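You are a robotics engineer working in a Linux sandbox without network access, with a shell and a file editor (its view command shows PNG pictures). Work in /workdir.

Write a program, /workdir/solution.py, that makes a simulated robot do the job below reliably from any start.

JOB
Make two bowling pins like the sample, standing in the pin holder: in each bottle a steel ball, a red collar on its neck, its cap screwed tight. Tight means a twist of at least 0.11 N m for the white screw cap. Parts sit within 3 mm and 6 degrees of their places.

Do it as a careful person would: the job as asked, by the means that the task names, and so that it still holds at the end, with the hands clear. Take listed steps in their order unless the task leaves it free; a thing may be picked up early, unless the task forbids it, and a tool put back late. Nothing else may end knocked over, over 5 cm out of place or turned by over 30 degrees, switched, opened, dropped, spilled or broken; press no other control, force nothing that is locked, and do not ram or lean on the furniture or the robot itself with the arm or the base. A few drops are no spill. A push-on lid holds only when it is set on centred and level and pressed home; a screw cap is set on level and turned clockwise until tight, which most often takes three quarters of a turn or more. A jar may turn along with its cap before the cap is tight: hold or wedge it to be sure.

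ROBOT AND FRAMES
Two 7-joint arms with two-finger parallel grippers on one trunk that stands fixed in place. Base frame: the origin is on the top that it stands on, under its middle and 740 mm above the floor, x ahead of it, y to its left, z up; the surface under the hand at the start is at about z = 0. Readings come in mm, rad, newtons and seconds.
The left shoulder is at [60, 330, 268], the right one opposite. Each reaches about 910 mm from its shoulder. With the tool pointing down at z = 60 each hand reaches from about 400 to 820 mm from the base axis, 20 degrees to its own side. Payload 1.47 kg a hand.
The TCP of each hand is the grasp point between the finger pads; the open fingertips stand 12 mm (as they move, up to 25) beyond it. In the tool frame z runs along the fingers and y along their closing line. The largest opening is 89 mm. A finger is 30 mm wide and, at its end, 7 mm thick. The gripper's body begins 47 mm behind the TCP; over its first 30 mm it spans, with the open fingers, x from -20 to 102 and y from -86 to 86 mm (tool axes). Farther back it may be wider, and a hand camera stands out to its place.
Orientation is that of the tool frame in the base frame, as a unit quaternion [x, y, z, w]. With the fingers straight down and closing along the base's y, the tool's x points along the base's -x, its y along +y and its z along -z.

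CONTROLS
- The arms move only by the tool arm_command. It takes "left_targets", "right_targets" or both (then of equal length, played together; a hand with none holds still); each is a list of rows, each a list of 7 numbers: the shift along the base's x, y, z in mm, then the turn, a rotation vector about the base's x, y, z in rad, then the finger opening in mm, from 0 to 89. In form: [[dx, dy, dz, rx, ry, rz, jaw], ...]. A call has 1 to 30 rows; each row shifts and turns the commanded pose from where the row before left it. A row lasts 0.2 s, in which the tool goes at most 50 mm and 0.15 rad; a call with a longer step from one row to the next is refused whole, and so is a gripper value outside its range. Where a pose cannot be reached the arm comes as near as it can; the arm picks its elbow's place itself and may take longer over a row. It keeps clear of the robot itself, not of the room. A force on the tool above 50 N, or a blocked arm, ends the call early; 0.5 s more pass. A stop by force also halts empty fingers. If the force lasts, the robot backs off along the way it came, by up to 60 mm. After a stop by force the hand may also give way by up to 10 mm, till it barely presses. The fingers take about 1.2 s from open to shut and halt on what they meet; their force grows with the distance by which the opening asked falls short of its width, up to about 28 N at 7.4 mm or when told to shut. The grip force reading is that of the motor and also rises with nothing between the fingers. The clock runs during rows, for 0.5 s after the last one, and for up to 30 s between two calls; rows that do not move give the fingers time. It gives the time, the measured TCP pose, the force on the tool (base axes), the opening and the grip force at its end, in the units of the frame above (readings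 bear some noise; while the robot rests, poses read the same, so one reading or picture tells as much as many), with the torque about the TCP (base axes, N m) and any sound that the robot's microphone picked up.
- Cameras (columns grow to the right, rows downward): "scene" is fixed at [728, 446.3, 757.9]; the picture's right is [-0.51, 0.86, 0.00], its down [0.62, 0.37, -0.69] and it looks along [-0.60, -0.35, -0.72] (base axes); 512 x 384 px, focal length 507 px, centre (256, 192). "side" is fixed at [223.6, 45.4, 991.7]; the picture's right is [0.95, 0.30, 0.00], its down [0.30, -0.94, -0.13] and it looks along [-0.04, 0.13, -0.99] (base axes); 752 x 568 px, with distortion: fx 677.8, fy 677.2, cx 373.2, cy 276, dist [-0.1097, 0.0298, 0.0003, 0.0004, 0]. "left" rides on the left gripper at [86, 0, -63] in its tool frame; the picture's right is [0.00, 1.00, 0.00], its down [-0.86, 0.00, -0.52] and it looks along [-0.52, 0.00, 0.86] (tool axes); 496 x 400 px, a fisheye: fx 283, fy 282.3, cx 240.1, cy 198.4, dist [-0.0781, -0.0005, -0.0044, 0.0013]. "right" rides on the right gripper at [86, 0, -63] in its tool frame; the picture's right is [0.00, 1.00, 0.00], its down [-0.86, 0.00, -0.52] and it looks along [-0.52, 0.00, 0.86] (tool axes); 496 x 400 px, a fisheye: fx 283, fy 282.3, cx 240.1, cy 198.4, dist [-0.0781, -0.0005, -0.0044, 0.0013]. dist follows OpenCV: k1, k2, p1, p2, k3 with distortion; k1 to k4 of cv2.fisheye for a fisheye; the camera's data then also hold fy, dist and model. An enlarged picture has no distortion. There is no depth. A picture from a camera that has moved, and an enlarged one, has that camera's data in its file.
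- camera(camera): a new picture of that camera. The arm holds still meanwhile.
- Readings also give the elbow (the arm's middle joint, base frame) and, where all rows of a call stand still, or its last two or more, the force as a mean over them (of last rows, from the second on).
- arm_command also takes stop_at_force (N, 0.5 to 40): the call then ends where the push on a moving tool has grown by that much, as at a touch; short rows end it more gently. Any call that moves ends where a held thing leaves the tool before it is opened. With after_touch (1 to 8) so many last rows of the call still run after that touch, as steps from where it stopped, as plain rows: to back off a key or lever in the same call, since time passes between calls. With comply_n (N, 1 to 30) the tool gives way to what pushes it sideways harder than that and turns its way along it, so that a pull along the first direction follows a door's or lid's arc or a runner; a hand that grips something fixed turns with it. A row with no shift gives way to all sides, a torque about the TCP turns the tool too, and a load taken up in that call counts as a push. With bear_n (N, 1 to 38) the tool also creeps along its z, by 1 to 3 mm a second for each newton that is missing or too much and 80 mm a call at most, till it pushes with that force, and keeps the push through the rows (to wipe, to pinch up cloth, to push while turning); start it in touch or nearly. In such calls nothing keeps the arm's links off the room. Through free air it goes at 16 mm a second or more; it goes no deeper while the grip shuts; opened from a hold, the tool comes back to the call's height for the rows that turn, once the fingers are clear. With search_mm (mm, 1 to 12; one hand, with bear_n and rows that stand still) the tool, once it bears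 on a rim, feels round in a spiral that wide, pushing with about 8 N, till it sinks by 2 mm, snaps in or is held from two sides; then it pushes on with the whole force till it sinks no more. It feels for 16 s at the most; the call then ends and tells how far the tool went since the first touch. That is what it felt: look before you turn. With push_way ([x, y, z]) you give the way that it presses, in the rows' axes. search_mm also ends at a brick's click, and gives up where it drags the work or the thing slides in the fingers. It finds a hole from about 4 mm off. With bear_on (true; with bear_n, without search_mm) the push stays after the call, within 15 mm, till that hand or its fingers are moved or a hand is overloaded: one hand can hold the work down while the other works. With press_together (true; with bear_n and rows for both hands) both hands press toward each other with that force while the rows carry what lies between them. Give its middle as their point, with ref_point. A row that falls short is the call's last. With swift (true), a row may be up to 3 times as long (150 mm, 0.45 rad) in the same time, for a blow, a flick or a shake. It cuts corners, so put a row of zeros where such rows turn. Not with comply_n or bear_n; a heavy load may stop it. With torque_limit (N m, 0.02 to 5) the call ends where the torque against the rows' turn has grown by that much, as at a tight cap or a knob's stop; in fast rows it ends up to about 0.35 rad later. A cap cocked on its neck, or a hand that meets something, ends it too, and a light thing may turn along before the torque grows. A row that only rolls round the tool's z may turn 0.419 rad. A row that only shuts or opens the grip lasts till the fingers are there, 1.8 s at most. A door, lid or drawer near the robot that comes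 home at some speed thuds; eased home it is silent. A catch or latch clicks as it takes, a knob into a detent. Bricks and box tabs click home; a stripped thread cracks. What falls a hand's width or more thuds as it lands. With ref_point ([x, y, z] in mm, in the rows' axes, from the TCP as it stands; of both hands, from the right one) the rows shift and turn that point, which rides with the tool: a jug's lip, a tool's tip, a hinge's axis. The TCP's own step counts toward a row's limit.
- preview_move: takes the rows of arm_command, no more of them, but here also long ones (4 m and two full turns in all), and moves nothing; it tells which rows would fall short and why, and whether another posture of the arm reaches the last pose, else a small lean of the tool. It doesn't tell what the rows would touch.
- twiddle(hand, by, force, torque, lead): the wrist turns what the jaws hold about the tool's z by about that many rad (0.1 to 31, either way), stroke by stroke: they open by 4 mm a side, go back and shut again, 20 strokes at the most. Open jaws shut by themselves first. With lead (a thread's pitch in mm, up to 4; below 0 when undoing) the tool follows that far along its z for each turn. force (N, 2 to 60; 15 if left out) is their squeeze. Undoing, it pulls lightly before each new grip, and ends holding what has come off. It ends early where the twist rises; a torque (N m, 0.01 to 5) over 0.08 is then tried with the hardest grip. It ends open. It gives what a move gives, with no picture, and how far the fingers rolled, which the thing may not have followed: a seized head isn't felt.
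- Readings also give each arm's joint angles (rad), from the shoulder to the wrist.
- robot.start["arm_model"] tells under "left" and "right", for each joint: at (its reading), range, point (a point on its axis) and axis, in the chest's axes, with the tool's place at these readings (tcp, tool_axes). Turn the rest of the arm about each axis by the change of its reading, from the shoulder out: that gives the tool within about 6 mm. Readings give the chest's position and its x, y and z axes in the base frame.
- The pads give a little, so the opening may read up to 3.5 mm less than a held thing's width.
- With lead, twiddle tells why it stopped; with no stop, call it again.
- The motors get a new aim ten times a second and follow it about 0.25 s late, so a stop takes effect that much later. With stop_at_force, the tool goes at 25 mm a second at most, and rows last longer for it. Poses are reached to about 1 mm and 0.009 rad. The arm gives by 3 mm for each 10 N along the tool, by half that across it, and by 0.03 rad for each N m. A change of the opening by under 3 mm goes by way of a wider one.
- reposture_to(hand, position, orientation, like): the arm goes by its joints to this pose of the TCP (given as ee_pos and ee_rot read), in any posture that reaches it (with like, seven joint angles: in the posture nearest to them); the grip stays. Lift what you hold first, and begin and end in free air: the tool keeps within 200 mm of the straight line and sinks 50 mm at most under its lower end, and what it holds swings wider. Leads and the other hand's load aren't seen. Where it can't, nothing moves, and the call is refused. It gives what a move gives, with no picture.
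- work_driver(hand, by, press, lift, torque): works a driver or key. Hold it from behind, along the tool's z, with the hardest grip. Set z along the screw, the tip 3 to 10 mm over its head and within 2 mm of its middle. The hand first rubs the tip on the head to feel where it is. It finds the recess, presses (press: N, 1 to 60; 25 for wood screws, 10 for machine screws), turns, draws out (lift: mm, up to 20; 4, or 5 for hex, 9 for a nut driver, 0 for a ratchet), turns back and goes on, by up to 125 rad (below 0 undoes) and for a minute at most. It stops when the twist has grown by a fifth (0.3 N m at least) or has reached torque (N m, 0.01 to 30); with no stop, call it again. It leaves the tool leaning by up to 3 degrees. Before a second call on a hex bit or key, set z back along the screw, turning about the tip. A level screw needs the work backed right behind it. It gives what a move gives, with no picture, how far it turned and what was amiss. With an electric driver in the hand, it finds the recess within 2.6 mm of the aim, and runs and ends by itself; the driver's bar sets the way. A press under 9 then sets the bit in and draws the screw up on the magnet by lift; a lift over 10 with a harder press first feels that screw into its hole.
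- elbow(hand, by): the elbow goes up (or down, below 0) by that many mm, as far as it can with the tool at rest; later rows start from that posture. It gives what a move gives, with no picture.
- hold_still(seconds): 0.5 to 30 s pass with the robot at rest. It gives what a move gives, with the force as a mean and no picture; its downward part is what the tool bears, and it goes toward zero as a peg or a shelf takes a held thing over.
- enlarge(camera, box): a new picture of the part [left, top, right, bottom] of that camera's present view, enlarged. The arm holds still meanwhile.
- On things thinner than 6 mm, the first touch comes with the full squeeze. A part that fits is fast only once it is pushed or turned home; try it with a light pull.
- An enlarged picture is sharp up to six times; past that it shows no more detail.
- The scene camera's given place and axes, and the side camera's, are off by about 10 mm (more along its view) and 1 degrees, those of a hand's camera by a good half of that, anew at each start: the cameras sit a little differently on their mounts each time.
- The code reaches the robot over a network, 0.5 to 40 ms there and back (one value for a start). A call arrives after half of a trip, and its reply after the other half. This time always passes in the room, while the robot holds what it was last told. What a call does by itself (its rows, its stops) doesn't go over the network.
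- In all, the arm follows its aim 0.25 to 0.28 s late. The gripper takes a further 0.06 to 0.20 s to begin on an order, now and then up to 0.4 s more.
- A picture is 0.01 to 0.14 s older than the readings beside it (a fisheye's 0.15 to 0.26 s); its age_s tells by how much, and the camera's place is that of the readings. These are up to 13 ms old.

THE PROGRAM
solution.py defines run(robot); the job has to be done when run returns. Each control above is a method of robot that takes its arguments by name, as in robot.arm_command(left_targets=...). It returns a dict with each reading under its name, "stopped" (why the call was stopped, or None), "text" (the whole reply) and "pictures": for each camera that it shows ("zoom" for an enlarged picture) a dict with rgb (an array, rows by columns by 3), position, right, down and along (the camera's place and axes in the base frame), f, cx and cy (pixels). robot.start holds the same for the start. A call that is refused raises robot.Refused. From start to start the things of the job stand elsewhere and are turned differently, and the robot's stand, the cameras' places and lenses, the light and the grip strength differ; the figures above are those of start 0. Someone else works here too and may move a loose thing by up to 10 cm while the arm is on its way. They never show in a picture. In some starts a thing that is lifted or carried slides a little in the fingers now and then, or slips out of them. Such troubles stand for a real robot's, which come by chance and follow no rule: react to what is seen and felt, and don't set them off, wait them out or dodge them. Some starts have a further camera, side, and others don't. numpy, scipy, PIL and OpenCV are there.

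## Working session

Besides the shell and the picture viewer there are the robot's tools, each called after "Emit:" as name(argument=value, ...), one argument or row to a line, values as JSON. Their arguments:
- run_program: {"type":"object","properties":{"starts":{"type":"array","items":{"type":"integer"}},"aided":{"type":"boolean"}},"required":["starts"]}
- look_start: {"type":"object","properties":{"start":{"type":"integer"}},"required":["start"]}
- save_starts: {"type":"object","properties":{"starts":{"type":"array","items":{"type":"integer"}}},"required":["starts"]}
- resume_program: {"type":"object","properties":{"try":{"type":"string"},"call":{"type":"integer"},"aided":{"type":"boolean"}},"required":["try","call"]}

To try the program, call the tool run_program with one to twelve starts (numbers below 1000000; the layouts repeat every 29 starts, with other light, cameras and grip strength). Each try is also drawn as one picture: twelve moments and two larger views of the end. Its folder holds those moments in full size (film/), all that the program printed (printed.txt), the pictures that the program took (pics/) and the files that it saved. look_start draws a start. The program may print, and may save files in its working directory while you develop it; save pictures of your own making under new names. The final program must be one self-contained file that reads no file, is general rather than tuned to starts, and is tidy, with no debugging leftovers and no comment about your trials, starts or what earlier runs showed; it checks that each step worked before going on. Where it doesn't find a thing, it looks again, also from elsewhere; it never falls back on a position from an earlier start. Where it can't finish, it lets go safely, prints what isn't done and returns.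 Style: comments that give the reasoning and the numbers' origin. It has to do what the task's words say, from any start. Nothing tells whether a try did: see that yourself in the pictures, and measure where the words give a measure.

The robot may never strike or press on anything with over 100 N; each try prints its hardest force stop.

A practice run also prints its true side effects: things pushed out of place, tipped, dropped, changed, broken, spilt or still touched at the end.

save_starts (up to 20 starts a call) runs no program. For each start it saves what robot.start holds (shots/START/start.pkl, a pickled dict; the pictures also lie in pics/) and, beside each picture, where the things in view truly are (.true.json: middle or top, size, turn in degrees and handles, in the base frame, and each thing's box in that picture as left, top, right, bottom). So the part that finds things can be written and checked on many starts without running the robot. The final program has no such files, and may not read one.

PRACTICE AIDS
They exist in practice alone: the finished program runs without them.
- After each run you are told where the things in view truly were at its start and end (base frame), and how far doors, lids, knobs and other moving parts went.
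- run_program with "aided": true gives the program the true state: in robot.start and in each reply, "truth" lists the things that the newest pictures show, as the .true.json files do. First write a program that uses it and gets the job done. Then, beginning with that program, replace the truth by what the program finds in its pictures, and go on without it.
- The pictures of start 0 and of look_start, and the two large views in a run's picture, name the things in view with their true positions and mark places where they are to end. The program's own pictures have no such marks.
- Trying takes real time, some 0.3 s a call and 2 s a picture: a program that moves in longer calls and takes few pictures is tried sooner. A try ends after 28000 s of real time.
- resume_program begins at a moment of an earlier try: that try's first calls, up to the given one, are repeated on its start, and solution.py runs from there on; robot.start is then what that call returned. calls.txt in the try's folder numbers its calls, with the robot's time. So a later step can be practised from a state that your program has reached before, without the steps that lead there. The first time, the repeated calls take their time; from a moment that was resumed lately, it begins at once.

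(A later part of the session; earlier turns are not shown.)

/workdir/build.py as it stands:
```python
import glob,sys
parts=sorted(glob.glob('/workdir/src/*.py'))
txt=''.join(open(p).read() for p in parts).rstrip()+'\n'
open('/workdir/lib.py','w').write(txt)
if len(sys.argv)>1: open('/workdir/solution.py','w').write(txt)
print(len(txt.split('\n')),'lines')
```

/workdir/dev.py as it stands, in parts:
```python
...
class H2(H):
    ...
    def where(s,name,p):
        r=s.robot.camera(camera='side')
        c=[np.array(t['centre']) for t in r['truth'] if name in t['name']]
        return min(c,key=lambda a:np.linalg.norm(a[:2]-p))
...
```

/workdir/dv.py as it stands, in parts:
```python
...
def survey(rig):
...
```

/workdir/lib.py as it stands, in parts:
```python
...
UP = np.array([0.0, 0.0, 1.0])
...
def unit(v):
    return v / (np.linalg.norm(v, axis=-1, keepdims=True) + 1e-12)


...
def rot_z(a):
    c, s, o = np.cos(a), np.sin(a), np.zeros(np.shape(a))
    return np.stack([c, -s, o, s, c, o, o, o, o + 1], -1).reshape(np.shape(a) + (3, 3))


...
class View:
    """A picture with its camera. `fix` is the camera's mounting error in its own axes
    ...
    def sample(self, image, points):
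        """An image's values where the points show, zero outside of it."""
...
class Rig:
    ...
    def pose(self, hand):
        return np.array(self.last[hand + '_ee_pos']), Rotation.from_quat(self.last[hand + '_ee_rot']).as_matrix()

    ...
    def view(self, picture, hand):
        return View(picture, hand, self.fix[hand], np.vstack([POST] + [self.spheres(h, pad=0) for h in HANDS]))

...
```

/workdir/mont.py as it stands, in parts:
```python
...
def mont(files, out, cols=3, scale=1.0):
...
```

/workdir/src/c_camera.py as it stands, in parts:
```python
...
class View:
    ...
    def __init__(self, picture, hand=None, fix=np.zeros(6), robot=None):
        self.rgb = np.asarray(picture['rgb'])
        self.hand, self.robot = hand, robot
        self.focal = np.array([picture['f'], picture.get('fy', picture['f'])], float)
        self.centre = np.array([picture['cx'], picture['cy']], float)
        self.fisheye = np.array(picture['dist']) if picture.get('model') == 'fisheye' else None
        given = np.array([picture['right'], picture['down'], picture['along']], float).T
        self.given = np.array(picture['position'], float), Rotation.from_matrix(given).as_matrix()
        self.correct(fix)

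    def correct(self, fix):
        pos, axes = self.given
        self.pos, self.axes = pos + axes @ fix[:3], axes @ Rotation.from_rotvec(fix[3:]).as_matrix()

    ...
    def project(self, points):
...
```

Emit:
resume_program(
  try="016_start25",
  call=114,
  aided=true,
)

```text
start 25: the program ran to its end; ended at 169 s after 42 calls; force stops 0; side effects: big pin1 is still touched; pin lid1 is still touched; picture: runs/024_start25/film.png
truly, at the start (base frame, mm): empty white bottle middle [399.0, -32.0, 56.0], turned -49.0 degrees; steel ball middle [377.0, 277.0, 8.0], turned -126.0 degrees; red collar middle [113.0, 230.0, 5.0], turned 71.0 degrees; empty white bottle middle [136.0, -44.0, 56.0], turned 14.0 degrees; steel ball middle [395.0, 76.0, 8.0], turned -104.0 degrees; red collar middle [344.0, 99.0, 11.0], turned -97.0 degrees; white screw cap middle [256.0, 278.0, 16.0], turned -14.0 degrees; white screw cap middle [149.0, 85.0, 13.0], turned 60.0 degrees; red t-shirt middle [298.0, 530.0, 22.0]; pin work board middle [260.0, 110.0, 73.0], turned 90.0 degrees; pin holder middle [220.0, 110.0, 15.0], turned 90.0 degrees
truly, at the end (base frame, mm): empty white bottle middle [221.0, 147.0, 68.0], turned -108.0 degrees; steel ball middle [377.0, 277.0, 8.0], turned -126.0 degrees; red collar middle [113.0, 230.0, 5.0], turned 71.0 degrees; empty white bottle middle [136.0, -44.0, 56.0], turned 14.0 degrees; red collar middle [222.0, 147.0, 101.0], turned -158.0 degrees; white screw cap middle [222.0, 147.0, 117.0], turned 102.0 degrees; white screw cap middle [148.0, 85.0, 13.0], turned 60.0 degrees; pin holder middle [221.0, 105.0, 15.0], turned 90.0 degrees; pin work board middle [260.0, 110.0, 73.0], turned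 90.0 degrees; red t-shirt middle [298.0, 530.0, 22.0]; folded t-shirt middle [39.0, 500.0, 31.0], turned 91.0 degrees; folded t-shirt middle [39.0, 508.0, 10.0], turned 89.0 degrees
   < arm_command ['right hand out of reach, approached as far as the arm can: row 1 (row 1: the arm would meet the other arm; short by 1.0 mm and 0.297 rad)']
 right t 133.3 [221.1, 145.7, 196.3] F [-1.0, -0.1, 0.3] T [-0.02, 0.01, -0.02] w 42.5 q7 -0.716
-30 None
0 (5.7, array([ 2.62, -1.2 , -2.22,  1.97, -0.05,  1.79, -2.31]), array([[ 31.4 ,   5.  , 131.48]]))
20 None
 left t 141.8 [301.8, 148.2, 104.6] F [-1.2, -0.2, -0.4] T [-0.01, 0.0, 0.0] w 61.9 q7 -2.213
 left t 144.7 [233.0, 147.6, 74.3] F [0.0, -0.1, 0.6] T [-0.03, -0.02, -0.01] w 61.9 q7 -2.236
 left t 146.2 [233.2, 147.6, 74.3] F [0.19, -0.09, 0.14] T [0.01, 0.02, 0.0] w 39.7 q7 -2.236
     bottle[222, 148, 68] y-83 t0 | cap[222, 148, 119] y-100 t0 | holder[220, 105, 15] y90 t0
 right t 147.4 [222.4, 146.6, 139.5] F [0.6, -0.7, -0.1] T [-0.02, -0.01, 0.0] w 42.5 q7 -0.667
 right t 148.9 [222.3, 146.5, 139.6] F [-0.05, -0.03, 0.34] T [0.02, -0.01, -0.01] w 30.3 q7 -0.668
 left t 148.9 [233.3, 147.6, 74.3] F [0.31, 0.23, 0.24] T [-0.02, 0.02, 0.01] w 39.7 q7 -2.236
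     bottle[222, 148, 68] y-83 t0 | cap[222, 148, 119] y-100 t0 | holder[220, 105, 15] y90 t0
 right t 150.5 [220.9, 146.9, 139.0] F [-2.4, -0.4, 3.7] T [-0.11, 0.06, 0.03] w 30.3 q7 0.881
     bottle[222, 148, 68] y-83 t0 | cap[222, 147, 118] y169 t0 | holder[220, 105, 15] y90 t0
0.958 138.9 0.01 -0.06 | 1.018 138.9 0.03 -0.05 | 1.091 138.8 0.04 -0.07 | 1.15 138.8 0.04 -0.09 | 1.218 138.8 0.08 -0.1 | 1.286 138.7 0.11 -0.1 | 1.361 138.8 0.1 -0.04 | 1.429 138.7 0.14 -0.18 |      bottle[222, 147, 68] y-83 t0 | cap[222, 147, 118] y137 t0 | holder[220, 105, 15] y90 t0
1.497 138.7 0.19 -0.19 | 1.562 138.7 0.23 -0.23 | 1.623 138.6 0.32 -0.38 | 1.688 138.7 0.54 -0.48 | 1.768 138.4 0.5 -0.49 | 1.834 138.4 0.44 -0.43 | 1.906 138.5 0.37 -0.36 | 1.972 138.5 0.3 -0.22 |      bottle[222, 147, 68] y-100 t0 | cap[222, 147, 118] y111 t0 | holder[221, 105, 15] y90 t0
2.047 138.5 0.15 -0.14 | 2.11 138.5 0.32 -0.31 | 2.175 138.2 0.41 -0.43 | 2.25 138.1 0.36 -0.38 | 2.314 137.9 0.3 -0.36 | 2.396 137.7 0.24 -0.26 | 2.459 137.6 0.19 -0.23 | 2.525 137.5 0.21 -0.26 |      bottle[221, 147, 68] y-108 t0 | cap[222, 147, 117] y102 t0 | holder[221, 105, 15] y90 t0
{'arm_command': (34, 137.7), 'reposture_to': (1, 11.4)}
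```

```bash
cd /workdir; d=$(ls -d runs/024*); head -14 $d/printed.txt | cut -c1-200
```

```text
   < arm_command ['right hand out of reach, approached as far as the arm can: row 1 (row 1: the arm would meet the other arm; short by 1.0 mm and 0.297 rad)']
 right t 133.3 [221.1, 145.7, 196.3] F [-1.0, -0.1, 0.3] T [-0.02, 0.01, -0.02] w 42.5 q7 -0.716
-30 None
0 (5.7, array([ 2.62, -1.2 , -2.22,  1.97, -0.05,  1.79, -2.31]), array([[ 31.4 ,   5.  , 131.48]]))
20 None
 left t 141.8 [301.8, 148.2, 104.6] F [-1.2, -0.2, -0.4] T [-0.01, 0.0, 0.0] w 61.9 q7 -2.213
 left t 144.7 [233.0, 147.6, 74.3] F [0.0, -0.1, 0.6] T [-0.03, -0.02, -0.01] w 61.9 q7 -2.236
 left t 146.2 [233.2, 147.6, 74.3] F [0.19, -0.09, 0.14] T [0.01, 0.02, 0.0] w 39.7 q7 -2.236
     bottle[222, 148, 68] y-83 t0 | cap[222, 148, 119] y-100 t0 | holder[220, 105, 15] y90 t0
 right t 147.4 [222.4, 146.6, 139.5] F [0.6, -0.7, -0.1] T [-0.02, -0.01, 0.0] w 42.5 q7 -0.667
 right t 148.9 [222.3, 146.5, 139.6] F [-0.05, -0.03, 0.34] T [0.02, -0.01, -0.01] w 30.3 q7 -0.668
 left t 148.9 [233.3, 147.6, 74.3] F [0.31, 0.23, 0.24] T [-0.02, 0.02, 0.01] w 39.7 q7 -2.236
     bottle[222, 148, 68] y-83 t0 | cap[222, 148, 119] y-100 t0 | holder[220, 105, 15] y90 t0
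 right t 150.5 [220.9, 146.9, 139.0] F [-2.4, -0.4, 3.7] T [-0.11, 0.06, 0.03] w 30.3 q7 0.881
```

```bash
cd /workdir; cat > ds.py <<'EOF'
import pickle,glob,re
from lib import *
np.set_printoptions(precision=2,suppress=True,linewidth=170)
def surveys():
    return sorted(glob.glob('/workdir/runs/*/survey.pkl'))
def load(f):
    d=pickle.load(open(f,'rb')); views=[View(e['pic'],e['hand'],robot=e['robot']) for e in d]
    truth={}
    for e in d:
        for t in e['truth'] or []: truth[(t['name'],tuple(t['centre']))]=t
    return views,list(truth.values())
def kind(t): return {'bottle':'bottle','ball':'ball','collar':'collar','cap':'cap','holder':'holder','board':'board'}.get(t['name'].split()[-1])
EOF
cat > t9.py <<'EOF'
from ds import *; import mont
views,truth=load('runs/023_start3/survey.pkl')
X,Y=np.meshgrid(np.arange(0,500,1.),np.arange(-200,560,1.),indexing='ij'); G=np.stack([X,Y,X*0+3],-1)
ims=[]
for v in views[1],views[4]:
    o=v.sample(v.rgb,G); g=np.log(o.astype(np.float32).mean(2)+5); h=cv2.GaussianBlur(g,(0,0),1.2)-cv2.GaussianBlur(g,(0,0),6)
    ims+=[o[...,::-1],cv2.cvtColor(np.clip(128+h*2500,0,255).astype(np.uint8),cv2.COLOR_GRAY2BGR)]
mont.mont(ims,'v/a.png',2)
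EOF
python3 t9.py
```

```text
(no output)
```

View /workdir/v/a.png

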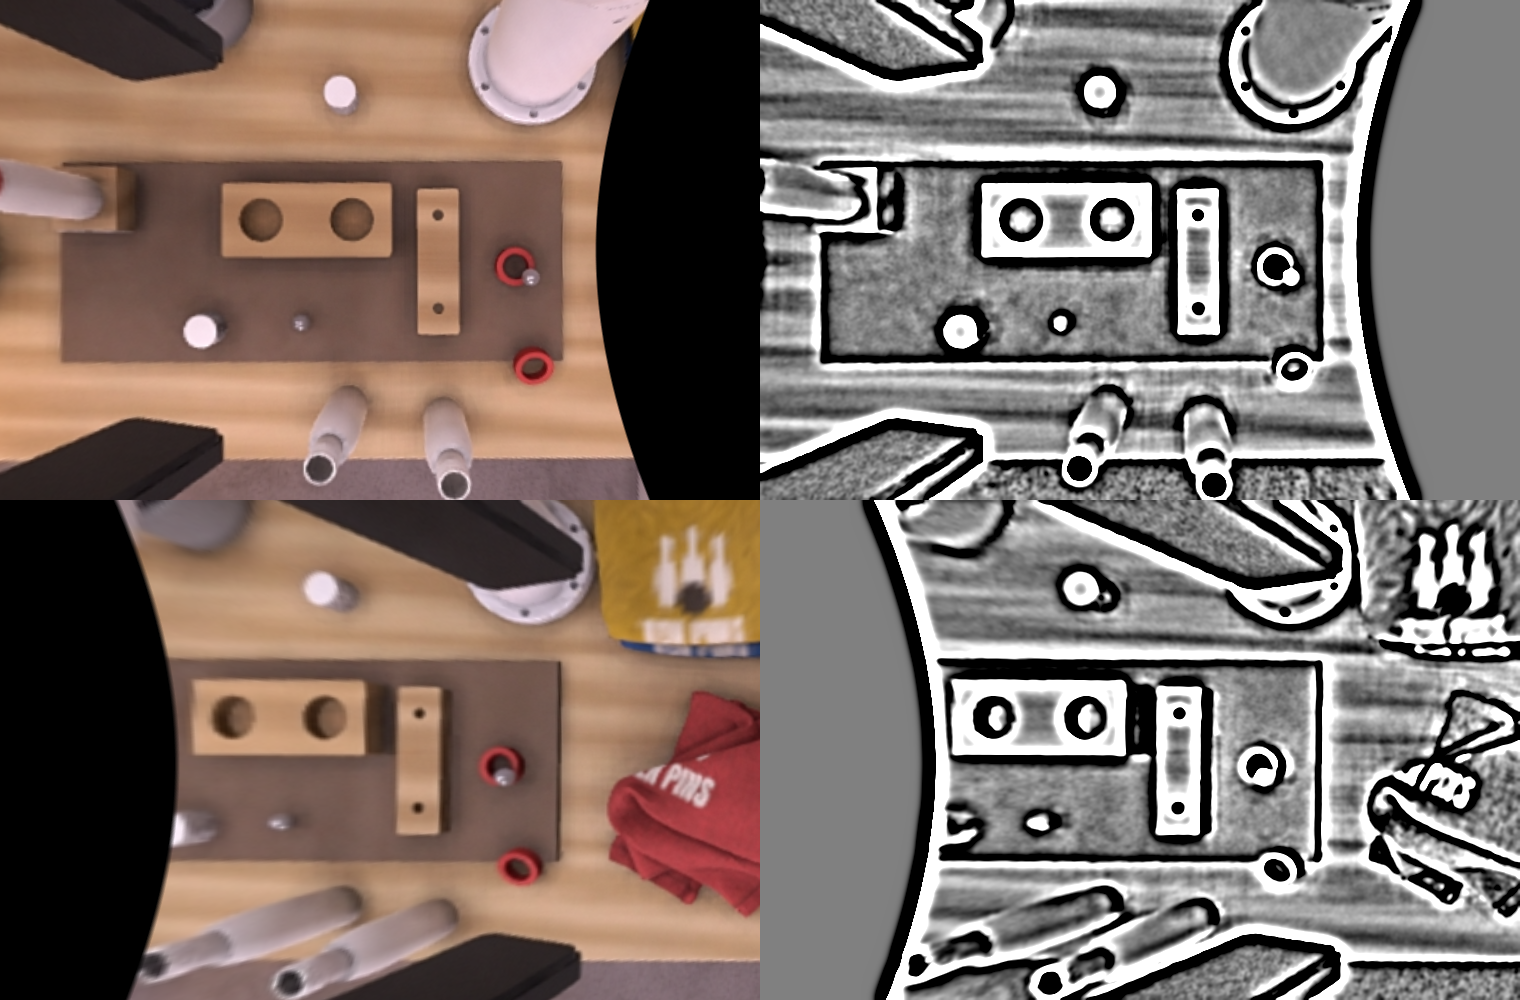

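```bash
cd /workdir; python3 - <<'EOF'
s=open('src/c_camera.py').read()
s=s.rstrip()+'''

    def hidden(self, points):
        """Which points lie outside the picture or behind the robot."""
        if self.nearest is None:
            self.nearest = self.robot_depth()
        return self.sample(self.nearest, points) < np.linalg.norm(points - self.pos, axis=-1)

    def robot_depth(self):
        """For each pixel the distance at which it meets the robot; zero where it shows nothing."""
        rows, cols = self.rgb.shape[:2]
        pixels = np.stack(np.meshgrid(np.arange(0, cols, 2) + 0.5, np.arange(0, rows, 2) + 0.5), -1)
        rays = self.rays(pixels).astype(np.float32)
        depth = np.full(rays.shape[:2], 3000, np.float32)
        for sphere in self.robot:
            offset = sphere[:3] - self.pos
            distance, radius = np.linalg.norm(offset), sphere[3] + 1.5
            if distance > radius + 25:  # the nearer ones are this camera's own housing
                covered = rays @ (offset / distance).astype(np.float32) > np.sqrt(1 - (radius / distance) ** 2)
                depth[covered] = np.minimum(depth[covered], distance)
        depth = cv2.resize(depth, (cols, rows), interpolation=cv2.INTER_NEAREST)
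        depth[cv2.blur(self.rgb.max(2), (3, 3)) < 10] = 0  # the lens's black corners
        return cv2.erode(depth, np.ones((5, 5)), borderType=cv2.BORDER_CONSTANT, borderValue=0)


@dataclass
class Outline:
    """Points on a convex edge with their tangents, and a point inside, in a thing's own frame.
    `shade` names the image in which the inside is the brighter (`sign` 1) or darker side."""
    points: np.ndarray
    tangents: np.ndarray
    inside: np.ndarray
    shade: str
    sign: int = 1


def ring(radius, height, shade, sign=1, at=(0, 0), count=40):
    angle = np.linspace(0, 2 * np.pi, count, endpoint=False)
    out, middle = np.c_[np.cos(angle), np.sin(angle), 0 * angle], np.array([*at, height], float)
    return Outline(middle + radius * out, np.cross(UP, out), middle, shade, sign)


def polygon(corners, spacing, shade, sign=1):
    """Evenly spaced points along a closed line."""
    corners = np.vstack([corners, corners[:1]])
    sides = np.diff(corners, axis=0)
    along = np.r_[0, np.cumsum(np.linalg.norm(sides, axis=1))]
    at = np.arange(spacing / 2, along[-1], spacing)
    side = np.searchsorted(along, at) - 1
    tangents = unit(sides[side])
    return Outline(corners[side] + tangents * (at - along[side])[:, None], tangents, corners[:-1].mean(0), shade, sign)


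def rectangle(half, height):
    return np.array([(sx * half[0], sy * half[1], height) for sx, sy in ((1, 1), (-1, 1), (-1, -1), (1, -1))], float)


def silhouette(view, pose, points, spacing, shade, sign=1):
    """The edge that a convex solid, given by its points, shows against its background."""
    seen = (points @ pose[1].T + pose[0] - view.pos) @ view.axes
    hull = cv2.convexHull((1000 * seen[:, :2] / np.maximum(seen[:, 2:], 1)).astype(np.float32), returnPoints=False)
    return polygon(points[hull[:, 0]], spacing, shade, sign)


def trace(view, pose, outline, reach):
    """Search across an outline for the picture's edge, `reach` mm to either side.
    Gives the outline's points that found one, the pixels there, the normals and the contrast."""
    pos, axes = pose
    world = outline.points @ axes.T + pos
    pixels = view.project(world)
    along = unit(view.project(world + 0.5 * outline.tangents @ axes.T) - pixels)
    normals = along[:, ::-1] * [1, -1]
    normals *= np.sign(((pixels - view.project(axes @ outline.inside + pos)) * normals).sum(1))[:, None]
    span = max(2.0, reach * view.focal[0] / np.linalg.norm(world - view.pos, axis=1).mean())
    steps = np.arange(-span - 3, span + 3.1, 0.5)
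    image = view.shade(outline.shade)
    profile = sum(cv2.remap(image, (pixels[:, None] + steps[:, None] * normals[:, None]
                                    + side * along[:, None]).astype(np.float32), None, cv2.INTER_LINEAR)
                  for side in (-1, 0, 1)) / 3
    slope = -outline.sign * ndimage.gaussian_filter1d(profile, 2.0, axis=1, order=1, mode='nearest')
    peak = np.zeros(slope.shape, bool)
    peak[:, 1:-1] = (slope[:, 1:-1] > slope[:, 2:]) & (slope[:, 1:-1] >= slope[:, :-2])
    # Of several edges the stronger wins, with a mild preference for the nearer.
    merit = np.where(peak & (abs(steps) <= span), slope * (1 - 0.5 * (steps / span) ** 2), 0)
    best, row = np.clip(merit.argmax(1), 1, len(steps) - 2), np.arange(len(pixels))
    before, top, after = (slope[row, best + k] for k in (-1, 0, 1))
    offset = steps[best] + 0.25 * (before - after) / np.minimum(before - 2 * top + after, -1e-6)
    found = (merit[row, best] > 0) & (top > 0.6) & ~view.hidden(world)
    return outline.points[found], (pixels + offset[:, None] * normals)[found], normals[found], top[found]


'''
s=s.replace("self.hand, self.robot = hand, robot","self.hand, self.robot, self.nearest, self.shades = hand, robot, None, {}")
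s=s.replace("    def hidden(self","""    def shade(self, name):
        if name not in self.shades:
            r, g, b = np.moveaxis(self.rgb.astype(np.float32), 2, 0)
            self.shades[name] = {'light': (r + g + b) / 3}[name]
        return self.shades[name]

    def hidden(self""")
open('src/c_camera.py','w').write(s)
EOF
python3 build.py; cat > t10.py <<'EOF'
from ds import *; import time
def outlines(v,x):
    b=(np.r_[x[0:2],0],rot_z(x[2])); h=(np.r_[x[3:5],0],rot_z(x[5]))
    return [(0,b,silhouette(v,b,np.vstack([rectangle((1,1),0),rectangle((1,1),1)])*[250,100,6],8,'light',-1)),
        (1,h,polygon(rectangle((80,35),24),5,'light')),(2,h,ring(21,24,'light',-1,(42.5,0),24)),(3,h,ring(21,24,'light',-1,(-42.5,0),24))]
def world(k,P,x):
    d=x[18:]
    if k==0: return (P*[1+d[0]/250,1+d[1]/100,1])@rot_z(x[2]).T+np.r_[x[0:2],d[7]]
    if k==1: P=P*[1+d[2]/80,1+d[3]/35,1]
    else:
        c=np.array([42.5 if k==2 else -42.5,0,24]); P=c*[1+d[4]/42.5,1,1]+(P-c)*(1+d[5]/21)
    return P@rot_z(x[5]).T+np.r_[x[3:5],d[6]+d[7]]
for f in surveys():
    views,truth=load(f); T={kind(t):t for t in truth}
    x=np.r_[T['board']['centre'][:2],np.pi/2,T['holder']['centre'][:2],np.pi/2,np.zeros(12+10)]; x0=x.copy(); t0=time.time()
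    def setfix(x):
        for v in views: v.correct(x[6:12] if v.hand=='left' else x[12:18])
    for reach in(14,8,3,2):
        setfix(x); data=[(v,k,*trace(v,pose,o,reach)) for v in views for k,pose,o in outlines(v,x) if reach<10 or k<2]
        def res(x):
            setfix(x); return np.concatenate([((v.project(world(k,P,x))-U)*N).sum(1)+(x[26] if v.hand=='left' else x[27])*(1 if k==1 else -1) for v,k,P,U,N,c in data]+[x[18:]*(10 if reach>5 else 0.1)])
        s=least_squares(res,x,loss='cauchy',f_scale=reach/8,x_scale=np.r_[1,1,.005,1,1,.005,[1,1,1,.003,.003,.003]*2,np.ones(10)],max_nfev=12); x=s.x
    r=s.fun; print(f[14:-11],'pose',(x-x0)[:6]*[1,1,57,1,1,57],'L',x[6:12]*[1,1,1,57,57,57],'R',x[12:18]*[1,1,1,57,57,57]); print('    dims',x[18:],'n',len(r),'med',np.median(abs(r)).round(2),'in',(abs(r)<.6).mean().round(2),round(time.time()-t0,1))
EOF
python3 t10.py
```

```text
599 lines
018_start12 pose [-0.67 -0.69 -0.17 -0.28 -0.88 -0.2 ] L [ 4.24  1.34 -0.12  0.51  0.04  0.04] R [ 5.36 -2.07  2.55 -0.15 -0.65  0.28]
    dims [-0.22  0.28 -0.27 -0.16  0.39 -0.24  1.38 -0.77  0.16  0.17] n 2292 med 0.13 in 0.95 7.7
018_start17 pose [-0.87 -0.46 -0.21 -0.58 -0.18 -0.22] L [ 0.19  1.69 13.91 -0.28 -0.34  0.05] R [-3.94 -3.06 -2.39 -0.75 -1.1   0.16]
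    dims [ 0.31  0.22  0.11  0.02  0.47 -0.44  1.33 -1.94  0.04 -0.  ] n 2105 med 0.14 in 0.97 5.9
023_start2 pose [-0.92  0.56  0.13 -0.34  0.44  0.11] L [-0.29  0.66 12.02  0.06  0.18  0.3 ] R [ -3.58  -0.82 -10.27   0.57   0.08   0.86]
    dims [-0.34 -0.09 -0.23 -0.16  0.35 -0.42  1.01 -0.5   0.08  0.05] n 2174 med 0.11 in 0.93 6.8
023_start20 pose [-0.1  -1.27 -0.1  -0.03 -0.69 -0.16] L [-2.84 -0.88  8.38 -0.23  0.03 -0.29] R [-0.22  4.03  1.61 -0.54  0.33  0.34]
    dims [ 1.44  0.76  0.11 -0.2   0.63 -0.08  0.91 -3.53  0.25  0.2 ] n 2119 med 0.14 in 0.95 7.2
023_start3 pose [-0.09 -0.31 -0.03  0.14 -0.25 -0.04] L [ 1.21  0.03  1.13  0.18 -0.32 -0.25] R [ 2.51  2.44 -0.83  0.05 -0.52  0.09]
    dims [ 1.93  1.    0.28  0.11  0.61 -0.21  1.66 -2.91  0.14  0.12] n 2105 med 0.13 in 0.95 7.7
```

```bash
cd /workdir; ls; ls src runs shots | head -100; wc -l src/*.py *.py
```

```text
__pycache__
build.py
dev.py
ds.py
dv.py
k0.py
kin.py
lib.py
mont.py
pics
pr.sh
runs
shots
show.py
solution.py
src
start0
t1.py
t10.py
t2.py
t3.py
t4.py
t5.py
t6.py
t7.py
t8.py
t9.py
v
runs:
003_start0
004_start0
005_start0
006_start16
007_start3
008_start25
009_start25
010_start25
011_start25
012_start25
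013_start25
014_start25
015_start25
016_start25
017_start25
018_start12
018_start17
019_start25
020_start25
021_start25
022_start25
023_start2
023_start20
023_start3
024_start25

shots:
0
1
10
11
12
13
14
15
16
17
18
19
2
20
21
22
23
24
25
26
27
28
29
3
30
31
32
33
37
4
5
58
6
60
66
7
8
9

src:
a_head.py
b_arm.py
c_camera.py
e_rig.py
   51 src/a_head.py
  287 src/b_arm.py
  153 src/c_camera.py
  109 src/e_rig.py
    6 build.py
  104 dev.py
   12 ds.py
   40 dv.py
   13 k0.py
   68 kin.py
  598 lib.py
   12 mont.py
   14 show.py
   25 solution.py
   11 t1.py
   23 t10.py
   17 t2.py
   32 t3.py
   26 t4.py
   30 t5.py
   28 t6.py
   11 t7.py
   15 t8.py
    8 t9.py
 1693 total
```

```bash
cd /workdir; cat src/a_head.py src/b_arm.py
```

```text
"""Make two bowling pins: bottle into the holder, ball in, collar on, cap screwed tight.

The hand cameras survey the table and are calibrated from those same pictures. Each part
is measured again from close by just before it is taken, and once more in the fingers.
The holder does not grip a bottle, so one hand holds it while the other tightens the cap.
Lengths are in mm, angles in rad, and all places are in the base frame.
"""
import heapq
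from dataclasses import dataclass, field

import cv2
import numpy as np
from scipy import ndimage
from scipy.optimize import least_squares
from scipy.spatial.distance import cdist
from scipy.spatial.transform import Rotation

HANDS = ('left', 'right')
OTHER = {'left': 'right', 'right': 'left'}
UP = np.array([0.0, 0.0, 1.0])


class Setback(Exception):
    """A step did not work; the job looks at the table again and tries anew."""


def unit(v):
    return v / (np.linalg.norm(v, axis=-1, keepdims=True) + 1e-12)


def flat_gap(a, b):
    """Horizontal distance between two places."""
    return float(np.hypot(a[0] - b[0], a[1] - b[1]))


def rot_z(a):
    c, s, o = np.cos(a), np.sin(a), np.zeros(np.shape(a))
    return np.stack([c, -s, o, s, c, o, o, o, o + 1], -1).reshape(np.shape(a) + (3, 3))


def rot_y(a):
    c, s, o = np.cos(a), np.sin(a), np.zeros(np.shape(a))
    return np.stack([c, o, s, o, o + 1, o, -s, o, c], -1).reshape(np.shape(a) + (3, 3))


def tool_down(yaw, lean=0.0):
    """Tool axes with a level closing line. The camera faces along yaw; a positive lean
    swings the fingers from straight down toward that direction."""
    return rot_z(yaw) @ rot_y(np.pi - lean)


# ---------------------------------------------------------------- kinematics

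# Link vectors and joint ranges as robot.start["arm_model"] gives them, reduced to the
# pose with all joints at zero. The left arm is the mirror image of the right one.
SHOULDER = {'left': np.array([60.0, 330, 268]), 'right': np.array([60.0, -330, 268])}
JOINT_SIGN = {'left': np.array([-1.0, 1, -1, 1, -1, 1, -1]), 'right': np.ones(7)}
UPPER_ARM = np.array([52.5, 0, 293])
FOREARM = np.array([-77.5, 0, 342.5])
WRIST_TO_TCP = np.array([-76, 0, 246.8])
HALF_TURN = np.diag([-1.0, -1, 1])
JOINT_LOW = np.array([-3.054, -2.024, -3.054, -0.052, -3.054, -1.658, -3.054])
JOINT_HIGH = np.array([3.054, 2.059, 3.054, 3.159, 3.054, 3.106, 3.054])


def link_frames(hand, q):
    """Axes and origins of the seven links for one posture or many; the last is the tool."""
    t = np.asarray(q) * JOINT_SIGN[hand]
    axes = [rot_z(t[..., 0])]
    for j in range(1, 7):
        axes.append(axes[-1] @ (rot_y if j % 2 else rot_z)(t[..., j]))
    axes[6] = axes[6] @ HALF_TURN
    shoulder = SHOULDER[hand] + 0 * t[..., :3]
    elbow = shoulder + axes[2] @ UPPER_ARM
    wrist = elbow + axes[3] @ FOREARM
    return axes, [shoulder] * 3 + [elbow, wrist, wrist, wrist + axes[5] @ WRIST_TO_TCP]


def tool_pose(hand, q):
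    axes, origins = link_frames(hand, q)
    return origins[6], axes[6]


def postures(hand, pos, axes, samples=240):
    """All postures that reach a tool pose: joint 7 is sampled, the rest follow in closed form.
    They keep clear of the joints' ends and of the straight elbow, so that rows can go on."""
    t7 = np.tile(np.linspace(JOINT_LOW[6], JOINT_HIGH[6], samples), 2)
    branch = np.repeat([1, -1], samples)
    r6 = axes @ HALF_TURN @ rot_z(-t7)
    wrist = pos - SHOULDER[hand] - r6 @ WRIST_TO_TCP
    a, b = np.linalg.norm(UPPER_ARM), np.linalg.norm(FOREARM)
    cos4 = ((wrist ** 2).sum(1) - a * a - b * b) / (2 * a * b)
    t4 = (np.arctan2(UPPER_ARM[0], UPPER_ARM[2]) - np.arctan2(FOREARM[0], FOREARM[2])
          + np.arccos(np.clip(cos4, -1, 1)))
    in4 = rot_y(-t4) @ UPPER_ARM + FOREARM
    in6 = np.einsum('nji,nj->ni', r6, wrist)
    sin5 = -in6[:, 1] / (in4[:, 0] + 1e-9)
    valid = (cos4 > -1) & (cos4 < 0.94) & (abs(sin5) < 1)
    sin5 = np.clip(sin5, -1, 1)
    t5 = np.arctan2(sin5, branch * np.sqrt(1 - sin5 ** 2))
    t6 = np.arctan2(in4[:, 0] * np.cos(t5), in4[:, 2]) - np.arctan2(in6[:, 0], in6[:, 2])
    r3 = r6 @ rot_y(-t6) @ rot_z(-t5) @ rot_y(-t4)
    found = []
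    for s in (1, -1):
        q = JOINT_SIGN[hand] * np.stack([
            np.arctan2(s * r3[:, 1, 2], s * r3[:, 0, 2]), s * np.arccos(np.clip(r3[:, 2, 2], -1, 1)),
            np.arctan2(s * r3[:, 2, 1], -s * r3[:, 2, 0]), t4, t5,
            (t6 + np.pi) % (2 * np.pi) - np.pi, t7], 1)
        found.append(q[valid & ((q > JOINT_LOW + 0.12) & (q < JOINT_HIGH - 0.12)).all(1)])
    return np.vstack(found)


def nearest_posture(hand, pos, axes, like):
    """The posture that short rows from `like` lead to, or None where they would fall short."""
    q = np.array(like, float)
    for _ in range(25):
        frames, origins = link_frames(hand, q)
        error = np.r_[(pos - origins[6]) / 300, Rotation.from_matrix(axes @ frames[6].T).as_rotvec()]
        if np.linalg.norm(error) < 3e-4:
            return q if (q > JOINT_LOW + 0.05).all() and (q < JOINT_HIGH - 0.05).all() else None
        hinge = np.array([frames[j][:, 1 if j % 2 else 2] for j in range(7)]) * JOINT_SIGN[hand][:, None]
        jacobian = np.c_[np.cross(hinge, origins[6] - np.array(origins)) / 300, hinge].T
        step = jacobian.T @ np.linalg.solve(jacobian @ jacobian.T + 1e-3 * np.eye(6), error)
        q += step * min(1.0, 0.25 / abs(step).max())
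    return None


def plain_posture(hand, bearing, reach, height, roll=0.0):
    """The posture with the whole arm in one upright plane and the fingers straight down."""
    wrist = np.array([reach + WRIST_TO_TCP[0], height + WRIST_TO_TCP[2] - SHOULDER[hand][2]])
    a, b, c = np.linalg.norm(UPPER_ARM), np.linalg.norm(FOREARM), np.linalg.norm(wrist)
    upper, fore = np.arctan2(UPPER_ARM[0], UPPER_ARM[2]), np.arctan2(FOREARM[0], FOREARM[2])
    t2 = np.arctan2(*wrist) - np.arccos((a * a + c * c - b * b) / (2 * a * c)) - upper
    t4 = upper - fore + np.arccos((c * c - a * a - b * b) / (2 * a * b))
    return np.array([bearing * JOINT_SIGN[hand][0], t2, 0, t4, 0, np.pi - t2 - t4, roll])


# ---------------------------------------------------------------- shapes and clearance

def chain(*knots):
    """Spheres (x, y, z, radius) strung closely along a polyline."""
    knots = np.array(knots, float)
    spheres = [knots[:1]]
    for a, b in zip(knots, knots[1:]):
        count = int(np.ceil(np.linalg.norm((b - a)[:3]) / min(a[3], b[3])))
        spheres.append(np.linspace(a, b, count + 1)[1:])
    return np.vstack(spheres)


# The left arm's links, each in its own frame, traced from pictures of the robot.
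LINKS = [
    np.vstack([chain((0, 0, -268, 64), (0, 0, -215, 50), (0, 0, -110, 50), (0, 20, 0, 48), (0, -70, 0, 48))]),
    chain((0, -70, 40, 47), (0, -70, 110, 46), (0, 0, 110, 46)),
    chain((0, 0, 160, 44), (0, 0, 260, 42), (52, 70, 293, 46)),
    chain((0, 70, 0, 44), (-77, 70, 70, 42), (-77, -10, 75, 42), (-77, 0, 170, 42)),
    chain((0, 0, -150, 42), (0, 60, -100, 35), (0, 85, -50, 32), (0, 80, 0, 36)),
    chain((0, 60, 0, 38), (0, -15, 0, 40), (-76, 0, 0, 42), (-76, 0, 60, 40))]
LINK_OF = np.concatenate([np.full(len(link), j) for j, link in enumerate(LINKS)])
# The camera post between the arms, which the robot does not avoid by itself.
POST = chain((-5, 0, 0, 16), (-145, 0, 800, 16))
# Gripper body, rear box, flange, camera and its boom, in the tool frame.
GRIPPER_BODY = np.array(
    [(4, y, -70, 25) for y in (-30, -10, 10, 30)] + [(0, y, z, 36) for y in (-18, 18) for z in (-105, -135)]
    + [(-42, 0, -98, 22), (0, 0, -175, 50), (90, 0, -80, 22), (72, 0, -98, 15), (52, 0, -113, 15)], float)
FINGER_HALF_WIDTH = 15.0


def fingertip(opening):
    """How far the tips stand beyond the TCP: they swing on 55 mm links, 12 open and 25 at most."""
    return float(np.sqrt(55 ** 2 - (opening / 2 - 9) ** 2) - 30)


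def gripper_spheres(opening):
    tip, half = fingertip(opening), opening / 2
    knuckle = np.interp(opening, [0, 16, 37, 55, 89], [55, 61, 69, 76, 87]) - 9
    knuckle_z = np.interp(opening, [0, 16, 37, 55, 89], [-41, -43, -48, -55, -70])
    finger = np.array(
        [(x, half + 3.5, tip - d, 3.5) for x in (-11.5, -4, 4, 11.5) for d in (3.5, 9.5)]
        + [(x, half + 6.5, tip - d, 6.5) for x in (-9, 0, 9) for d in (18, 27, 36)]
        + [(0, half + 9, tip - 46, 11), (0, half + 17, tip - 60, 11), (0, knuckle, knuckle_z, 10),
           (0, (knuckle + 40) / 2, (knuckle_z - 95) / 2, 13)])
    return np.vstack([finger, finger * [1, -1, 1, 1], GRIPPER_BODY])


def arm_spheres(hand, q):
    """Centres (postures x spheres x 3) and radii of the links' spheres."""
    axes, origins = link_frames(hand, np.atleast_2d(q))
    mirror = [1, 1 if hand == 'left' else -1, 1]
    centres = [(link[:, :3] * mirror) @ axes[j].transpose(0, 2, 1) + origins[j][:, None]
               for j, link in enumerate(LINKS)]
    return np.concatenate(centres, 1), np.concatenate([link[:, 3] for link in LINKS])


def block(centre, top, radius=0.0, half=(0.0, 0.0), yaw=0.0):
    """An upright obstacle: a rectangle grown by a radius, from the table up to its top."""
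    return [centre[0], centre[1], np.cos(yaw), np.sin(yaw), half[0], half[1], radius, top]


def block_distance(points, blocks):
    """Distance from each point (... x 3) to the nearest block."""
    b = np.asarray(blocks, np.float32)
    x, y, z = (points[..., i, None].astype(np.float32) for i in range(3))
    dx, dy = x - b[:, 0], y - b[:, 1]
    u, v = abs(dx * b[:, 2] + dy * b[:, 3]) - b[:, 4], abs(dy * b[:, 2] - dx * b[:, 3]) - b[:, 5]
    side = np.hypot(np.maximum(u, 0), np.maximum(v, 0)) + np.minimum(np.maximum(u, v), 0) - b[:, 6]
    above = z - b[:, 7]
    return (np.hypot(np.maximum(side, 0), np.maximum(above, 0)) + np.minimum(np.maximum(side, above), 0)).min(-1)


def sphere_distance(points, spheres):
    return (cdist(points.reshape(-1, 3), spheres[:, :3]) - spheres[:, 3]).min(1).reshape(points.shape[:-1])


class Space:
    """What one arm has to keep clear of: the things on the table, the walls, the post,
    the other arm and its own base. `tool` holds the spheres of its gripper and load."""

    def __init__(self, hand, tool, blocks, spheres, walls):
        self.hand, self.tool, self.walls = hand, tool, walls
        # The table top, and the post's bracket and foot.
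        self.blocks = [block((0, 0), 0, half=(3000, 3000)), block((-18, 0), 115, half=(98, 35)),
                       block((0, 0), 45, 56)] + list(blocks)
        self.spheres = np.vstack([POST, spheres])

    def distance(self, points):
        back, left = self.walls
        return np.minimum.reduce([block_distance(points, self.blocks), sphere_distance(points, self.spheres),
                                  points[..., 0] - back, left - points[..., 1]])

    def tool_gaps(self, pos, axes):
        """Free room round each tool sphere, for one pose or many."""
        centres = self.tool[:, :3] @ np.swapaxes(axes, -1, -2) + np.asarray(pos)[..., None, :]
        return self.distance(centres) - self.tool[:, 3]

    def gaps(self, q):
        """For each posture: the least room round the links, round the tool, and within the arm."""
        q = np.atleast_2d(q)
        centres, radii = arm_spheres(self.hand, q)
        moving = LINK_OF > 0
        links = (self.distance(centres[:, moving]) - radii[moving]).min(1)
        pos, axes = tool_pose(self.hand, q)
        tool = self.tool[:, :3] @ axes.transpose(0, 2, 1) + pos[:, None]

        def between(a, ra, b, rb):
            return (np.linalg.norm(a[:, :, None] - b[:, None], axis=-1) - ra[:, None] - rb).min((1, 2))
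        base, wrist, upper = LINK_OF <= 2, LINK_OF >= 4, LINK_OF <= 3
        own = np.minimum(between(centres[:, wrist], radii[wrist], centres[:, base], radii[base]),
                         between(tool, self.tool[:, 3], centres[:, upper], radii[upper]))
        return np.stack([links, self.tool_gaps(pos, axes).min(1), own], 1)


# Room kept by links, tool and within the arm while it travels by its joints. It covers the
# traced shapes' errors and that the joints do not move quite in step.
TRAVEL_ROOM = np.array([22.0, 18.0, 30.0])
JOINT_LEVER = np.array([550, 550, 350, 500, 300, 280, 110])  # mm swept per rad, at most


def leg_is_free(space, a, b, room):
    steps = int(np.linalg.norm((b - a) * JOINT_LEVER) / 18) + 2
    q = np.linspace(a, b, steps)
    return all((space.gaps(part) >= room).all() for part in (q[2::4], np.delete(q, np.s_[2::4], 0)) if len(part))


def plan_route(space, start, goal):
    """Postures to pass on the way to the goal: the shortest way through a set of tidy
    postures, with each leg checked only once the search comes to use it."""
    hand = space.hand
    nodes = [start, goal]
    for end in (start, goal):
        pos, axes = tool_pose(hand, end)
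        outward = unit((pos - SHOULDER[hand]) * [1, 1, 0])
        for shift in (70 * UP, 170 * UP, 90 * outward, 110 * (UP + outward), 120 * UP - 90 * outward):
            nodes.append(nearest_posture(hand, pos + shift, axes, end))
    for bearing in np.radians(np.arange(-60, 91, 25)) * (1 if hand == 'left' else -1) + (0 if hand == 'left' else 0.4):
        for reach, height in ((300, 230), (430, 230), (330, 380), (520, 300)):
            nodes += [plain_posture(hand, bearing, reach, height, roll) for roll in {start[6], goal[6]}]
    nodes = np.array([q for q in nodes if q is not None])
    gaps = space.gaps(nodes)
    usable = (gaps >= TRAVEL_ROOM).all(1)
    usable[:2] = True
    nodes, gaps = nodes[usable], gaps[usable]
    # A leg that begins or ends in a tight spot only must not get tighter.
    room = np.minimum(TRAVEL_ROOM, gaps - 1.5)
    length = cdist(nodes * JOINT_LEVER, nodes * JOINT_LEVER) + 250
    queue, came_from = [(0.0, 0.0, 0, 0)], {}
    for _ in range(400):
        while queue and queue[0][2] in came_from:
            heapq.heappop(queue)
        if not queue:
            break
        _, cost, node, parent = heapq.heappop(queue)
        if node and not leg_is_free(space, nodes[parent], nodes[node], np.minimum(room[parent], room[node])):
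            continue
        came_from[node] = parent
        if node == 1:
            route = []
            while node:
                route.insert(0, nodes[node])
                node = came_from[node]
            return route
        for nxt in range(len(nodes)):
            if nxt not in came_from:
                so_far = cost + length[node, nxt]
                heapq.heappush(queue, (so_far + (nxt != 1) * length[nxt, 1], so_far, nxt, node))
    return None


def awkwardness(q):
    """Cost of a posture: twisted upper arm or forearm, a reversed shoulder, joints near their ends."""
    near_end = np.maximum(0, 0.5 - np.minimum(q - JOINT_LOW, JOINT_HIGH - q)).sum(-1)
    return 0.8 * abs(q[..., 2]) + 0.6 * abs(q[..., 4]) + 2 * np.maximum(0, abs(q[..., 0]) - 1.9) + 2 * near_end


def best_posture(space, poses, room, like=None):
    """The best posture at the first of `poses` from which rows reach the others with room
    to spare. Gives its cost and the postures at all the poses, or None."""
    hand = space.hand
    q = postures(hand, *poses[0])
    if not len(q):
        return None
    cost = awkwardness(q) + (0 if like is None else 0.12 * abs(q - like).sum(1))
    order = np.argsort(cost)
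    order = np.r_[order[:12], order[12::max(1, len(order) // 40)]]
    q, cost = q[order], cost[order]
    gaps = space.gaps(q)
    cost = cost + np.maximum(0, 50 - gaps[:, 0]) / 25 + np.maximum(0, 35 - gaps[:, 2]) / 25
    fits = (gaps >= room).all(1)
    for i in np.argsort(np.where(fits, cost, np.inf))[:min(4, fits.sum())]:
        found = [q[i]]
        for pose in poses[1:]:
            found.append(nearest_posture(hand, *pose, found[-1]))
            if found[-1] is None or (space.gaps(found[-1]) < room).any():
                break
        else:
            return float(cost[i]), found
    return None
```

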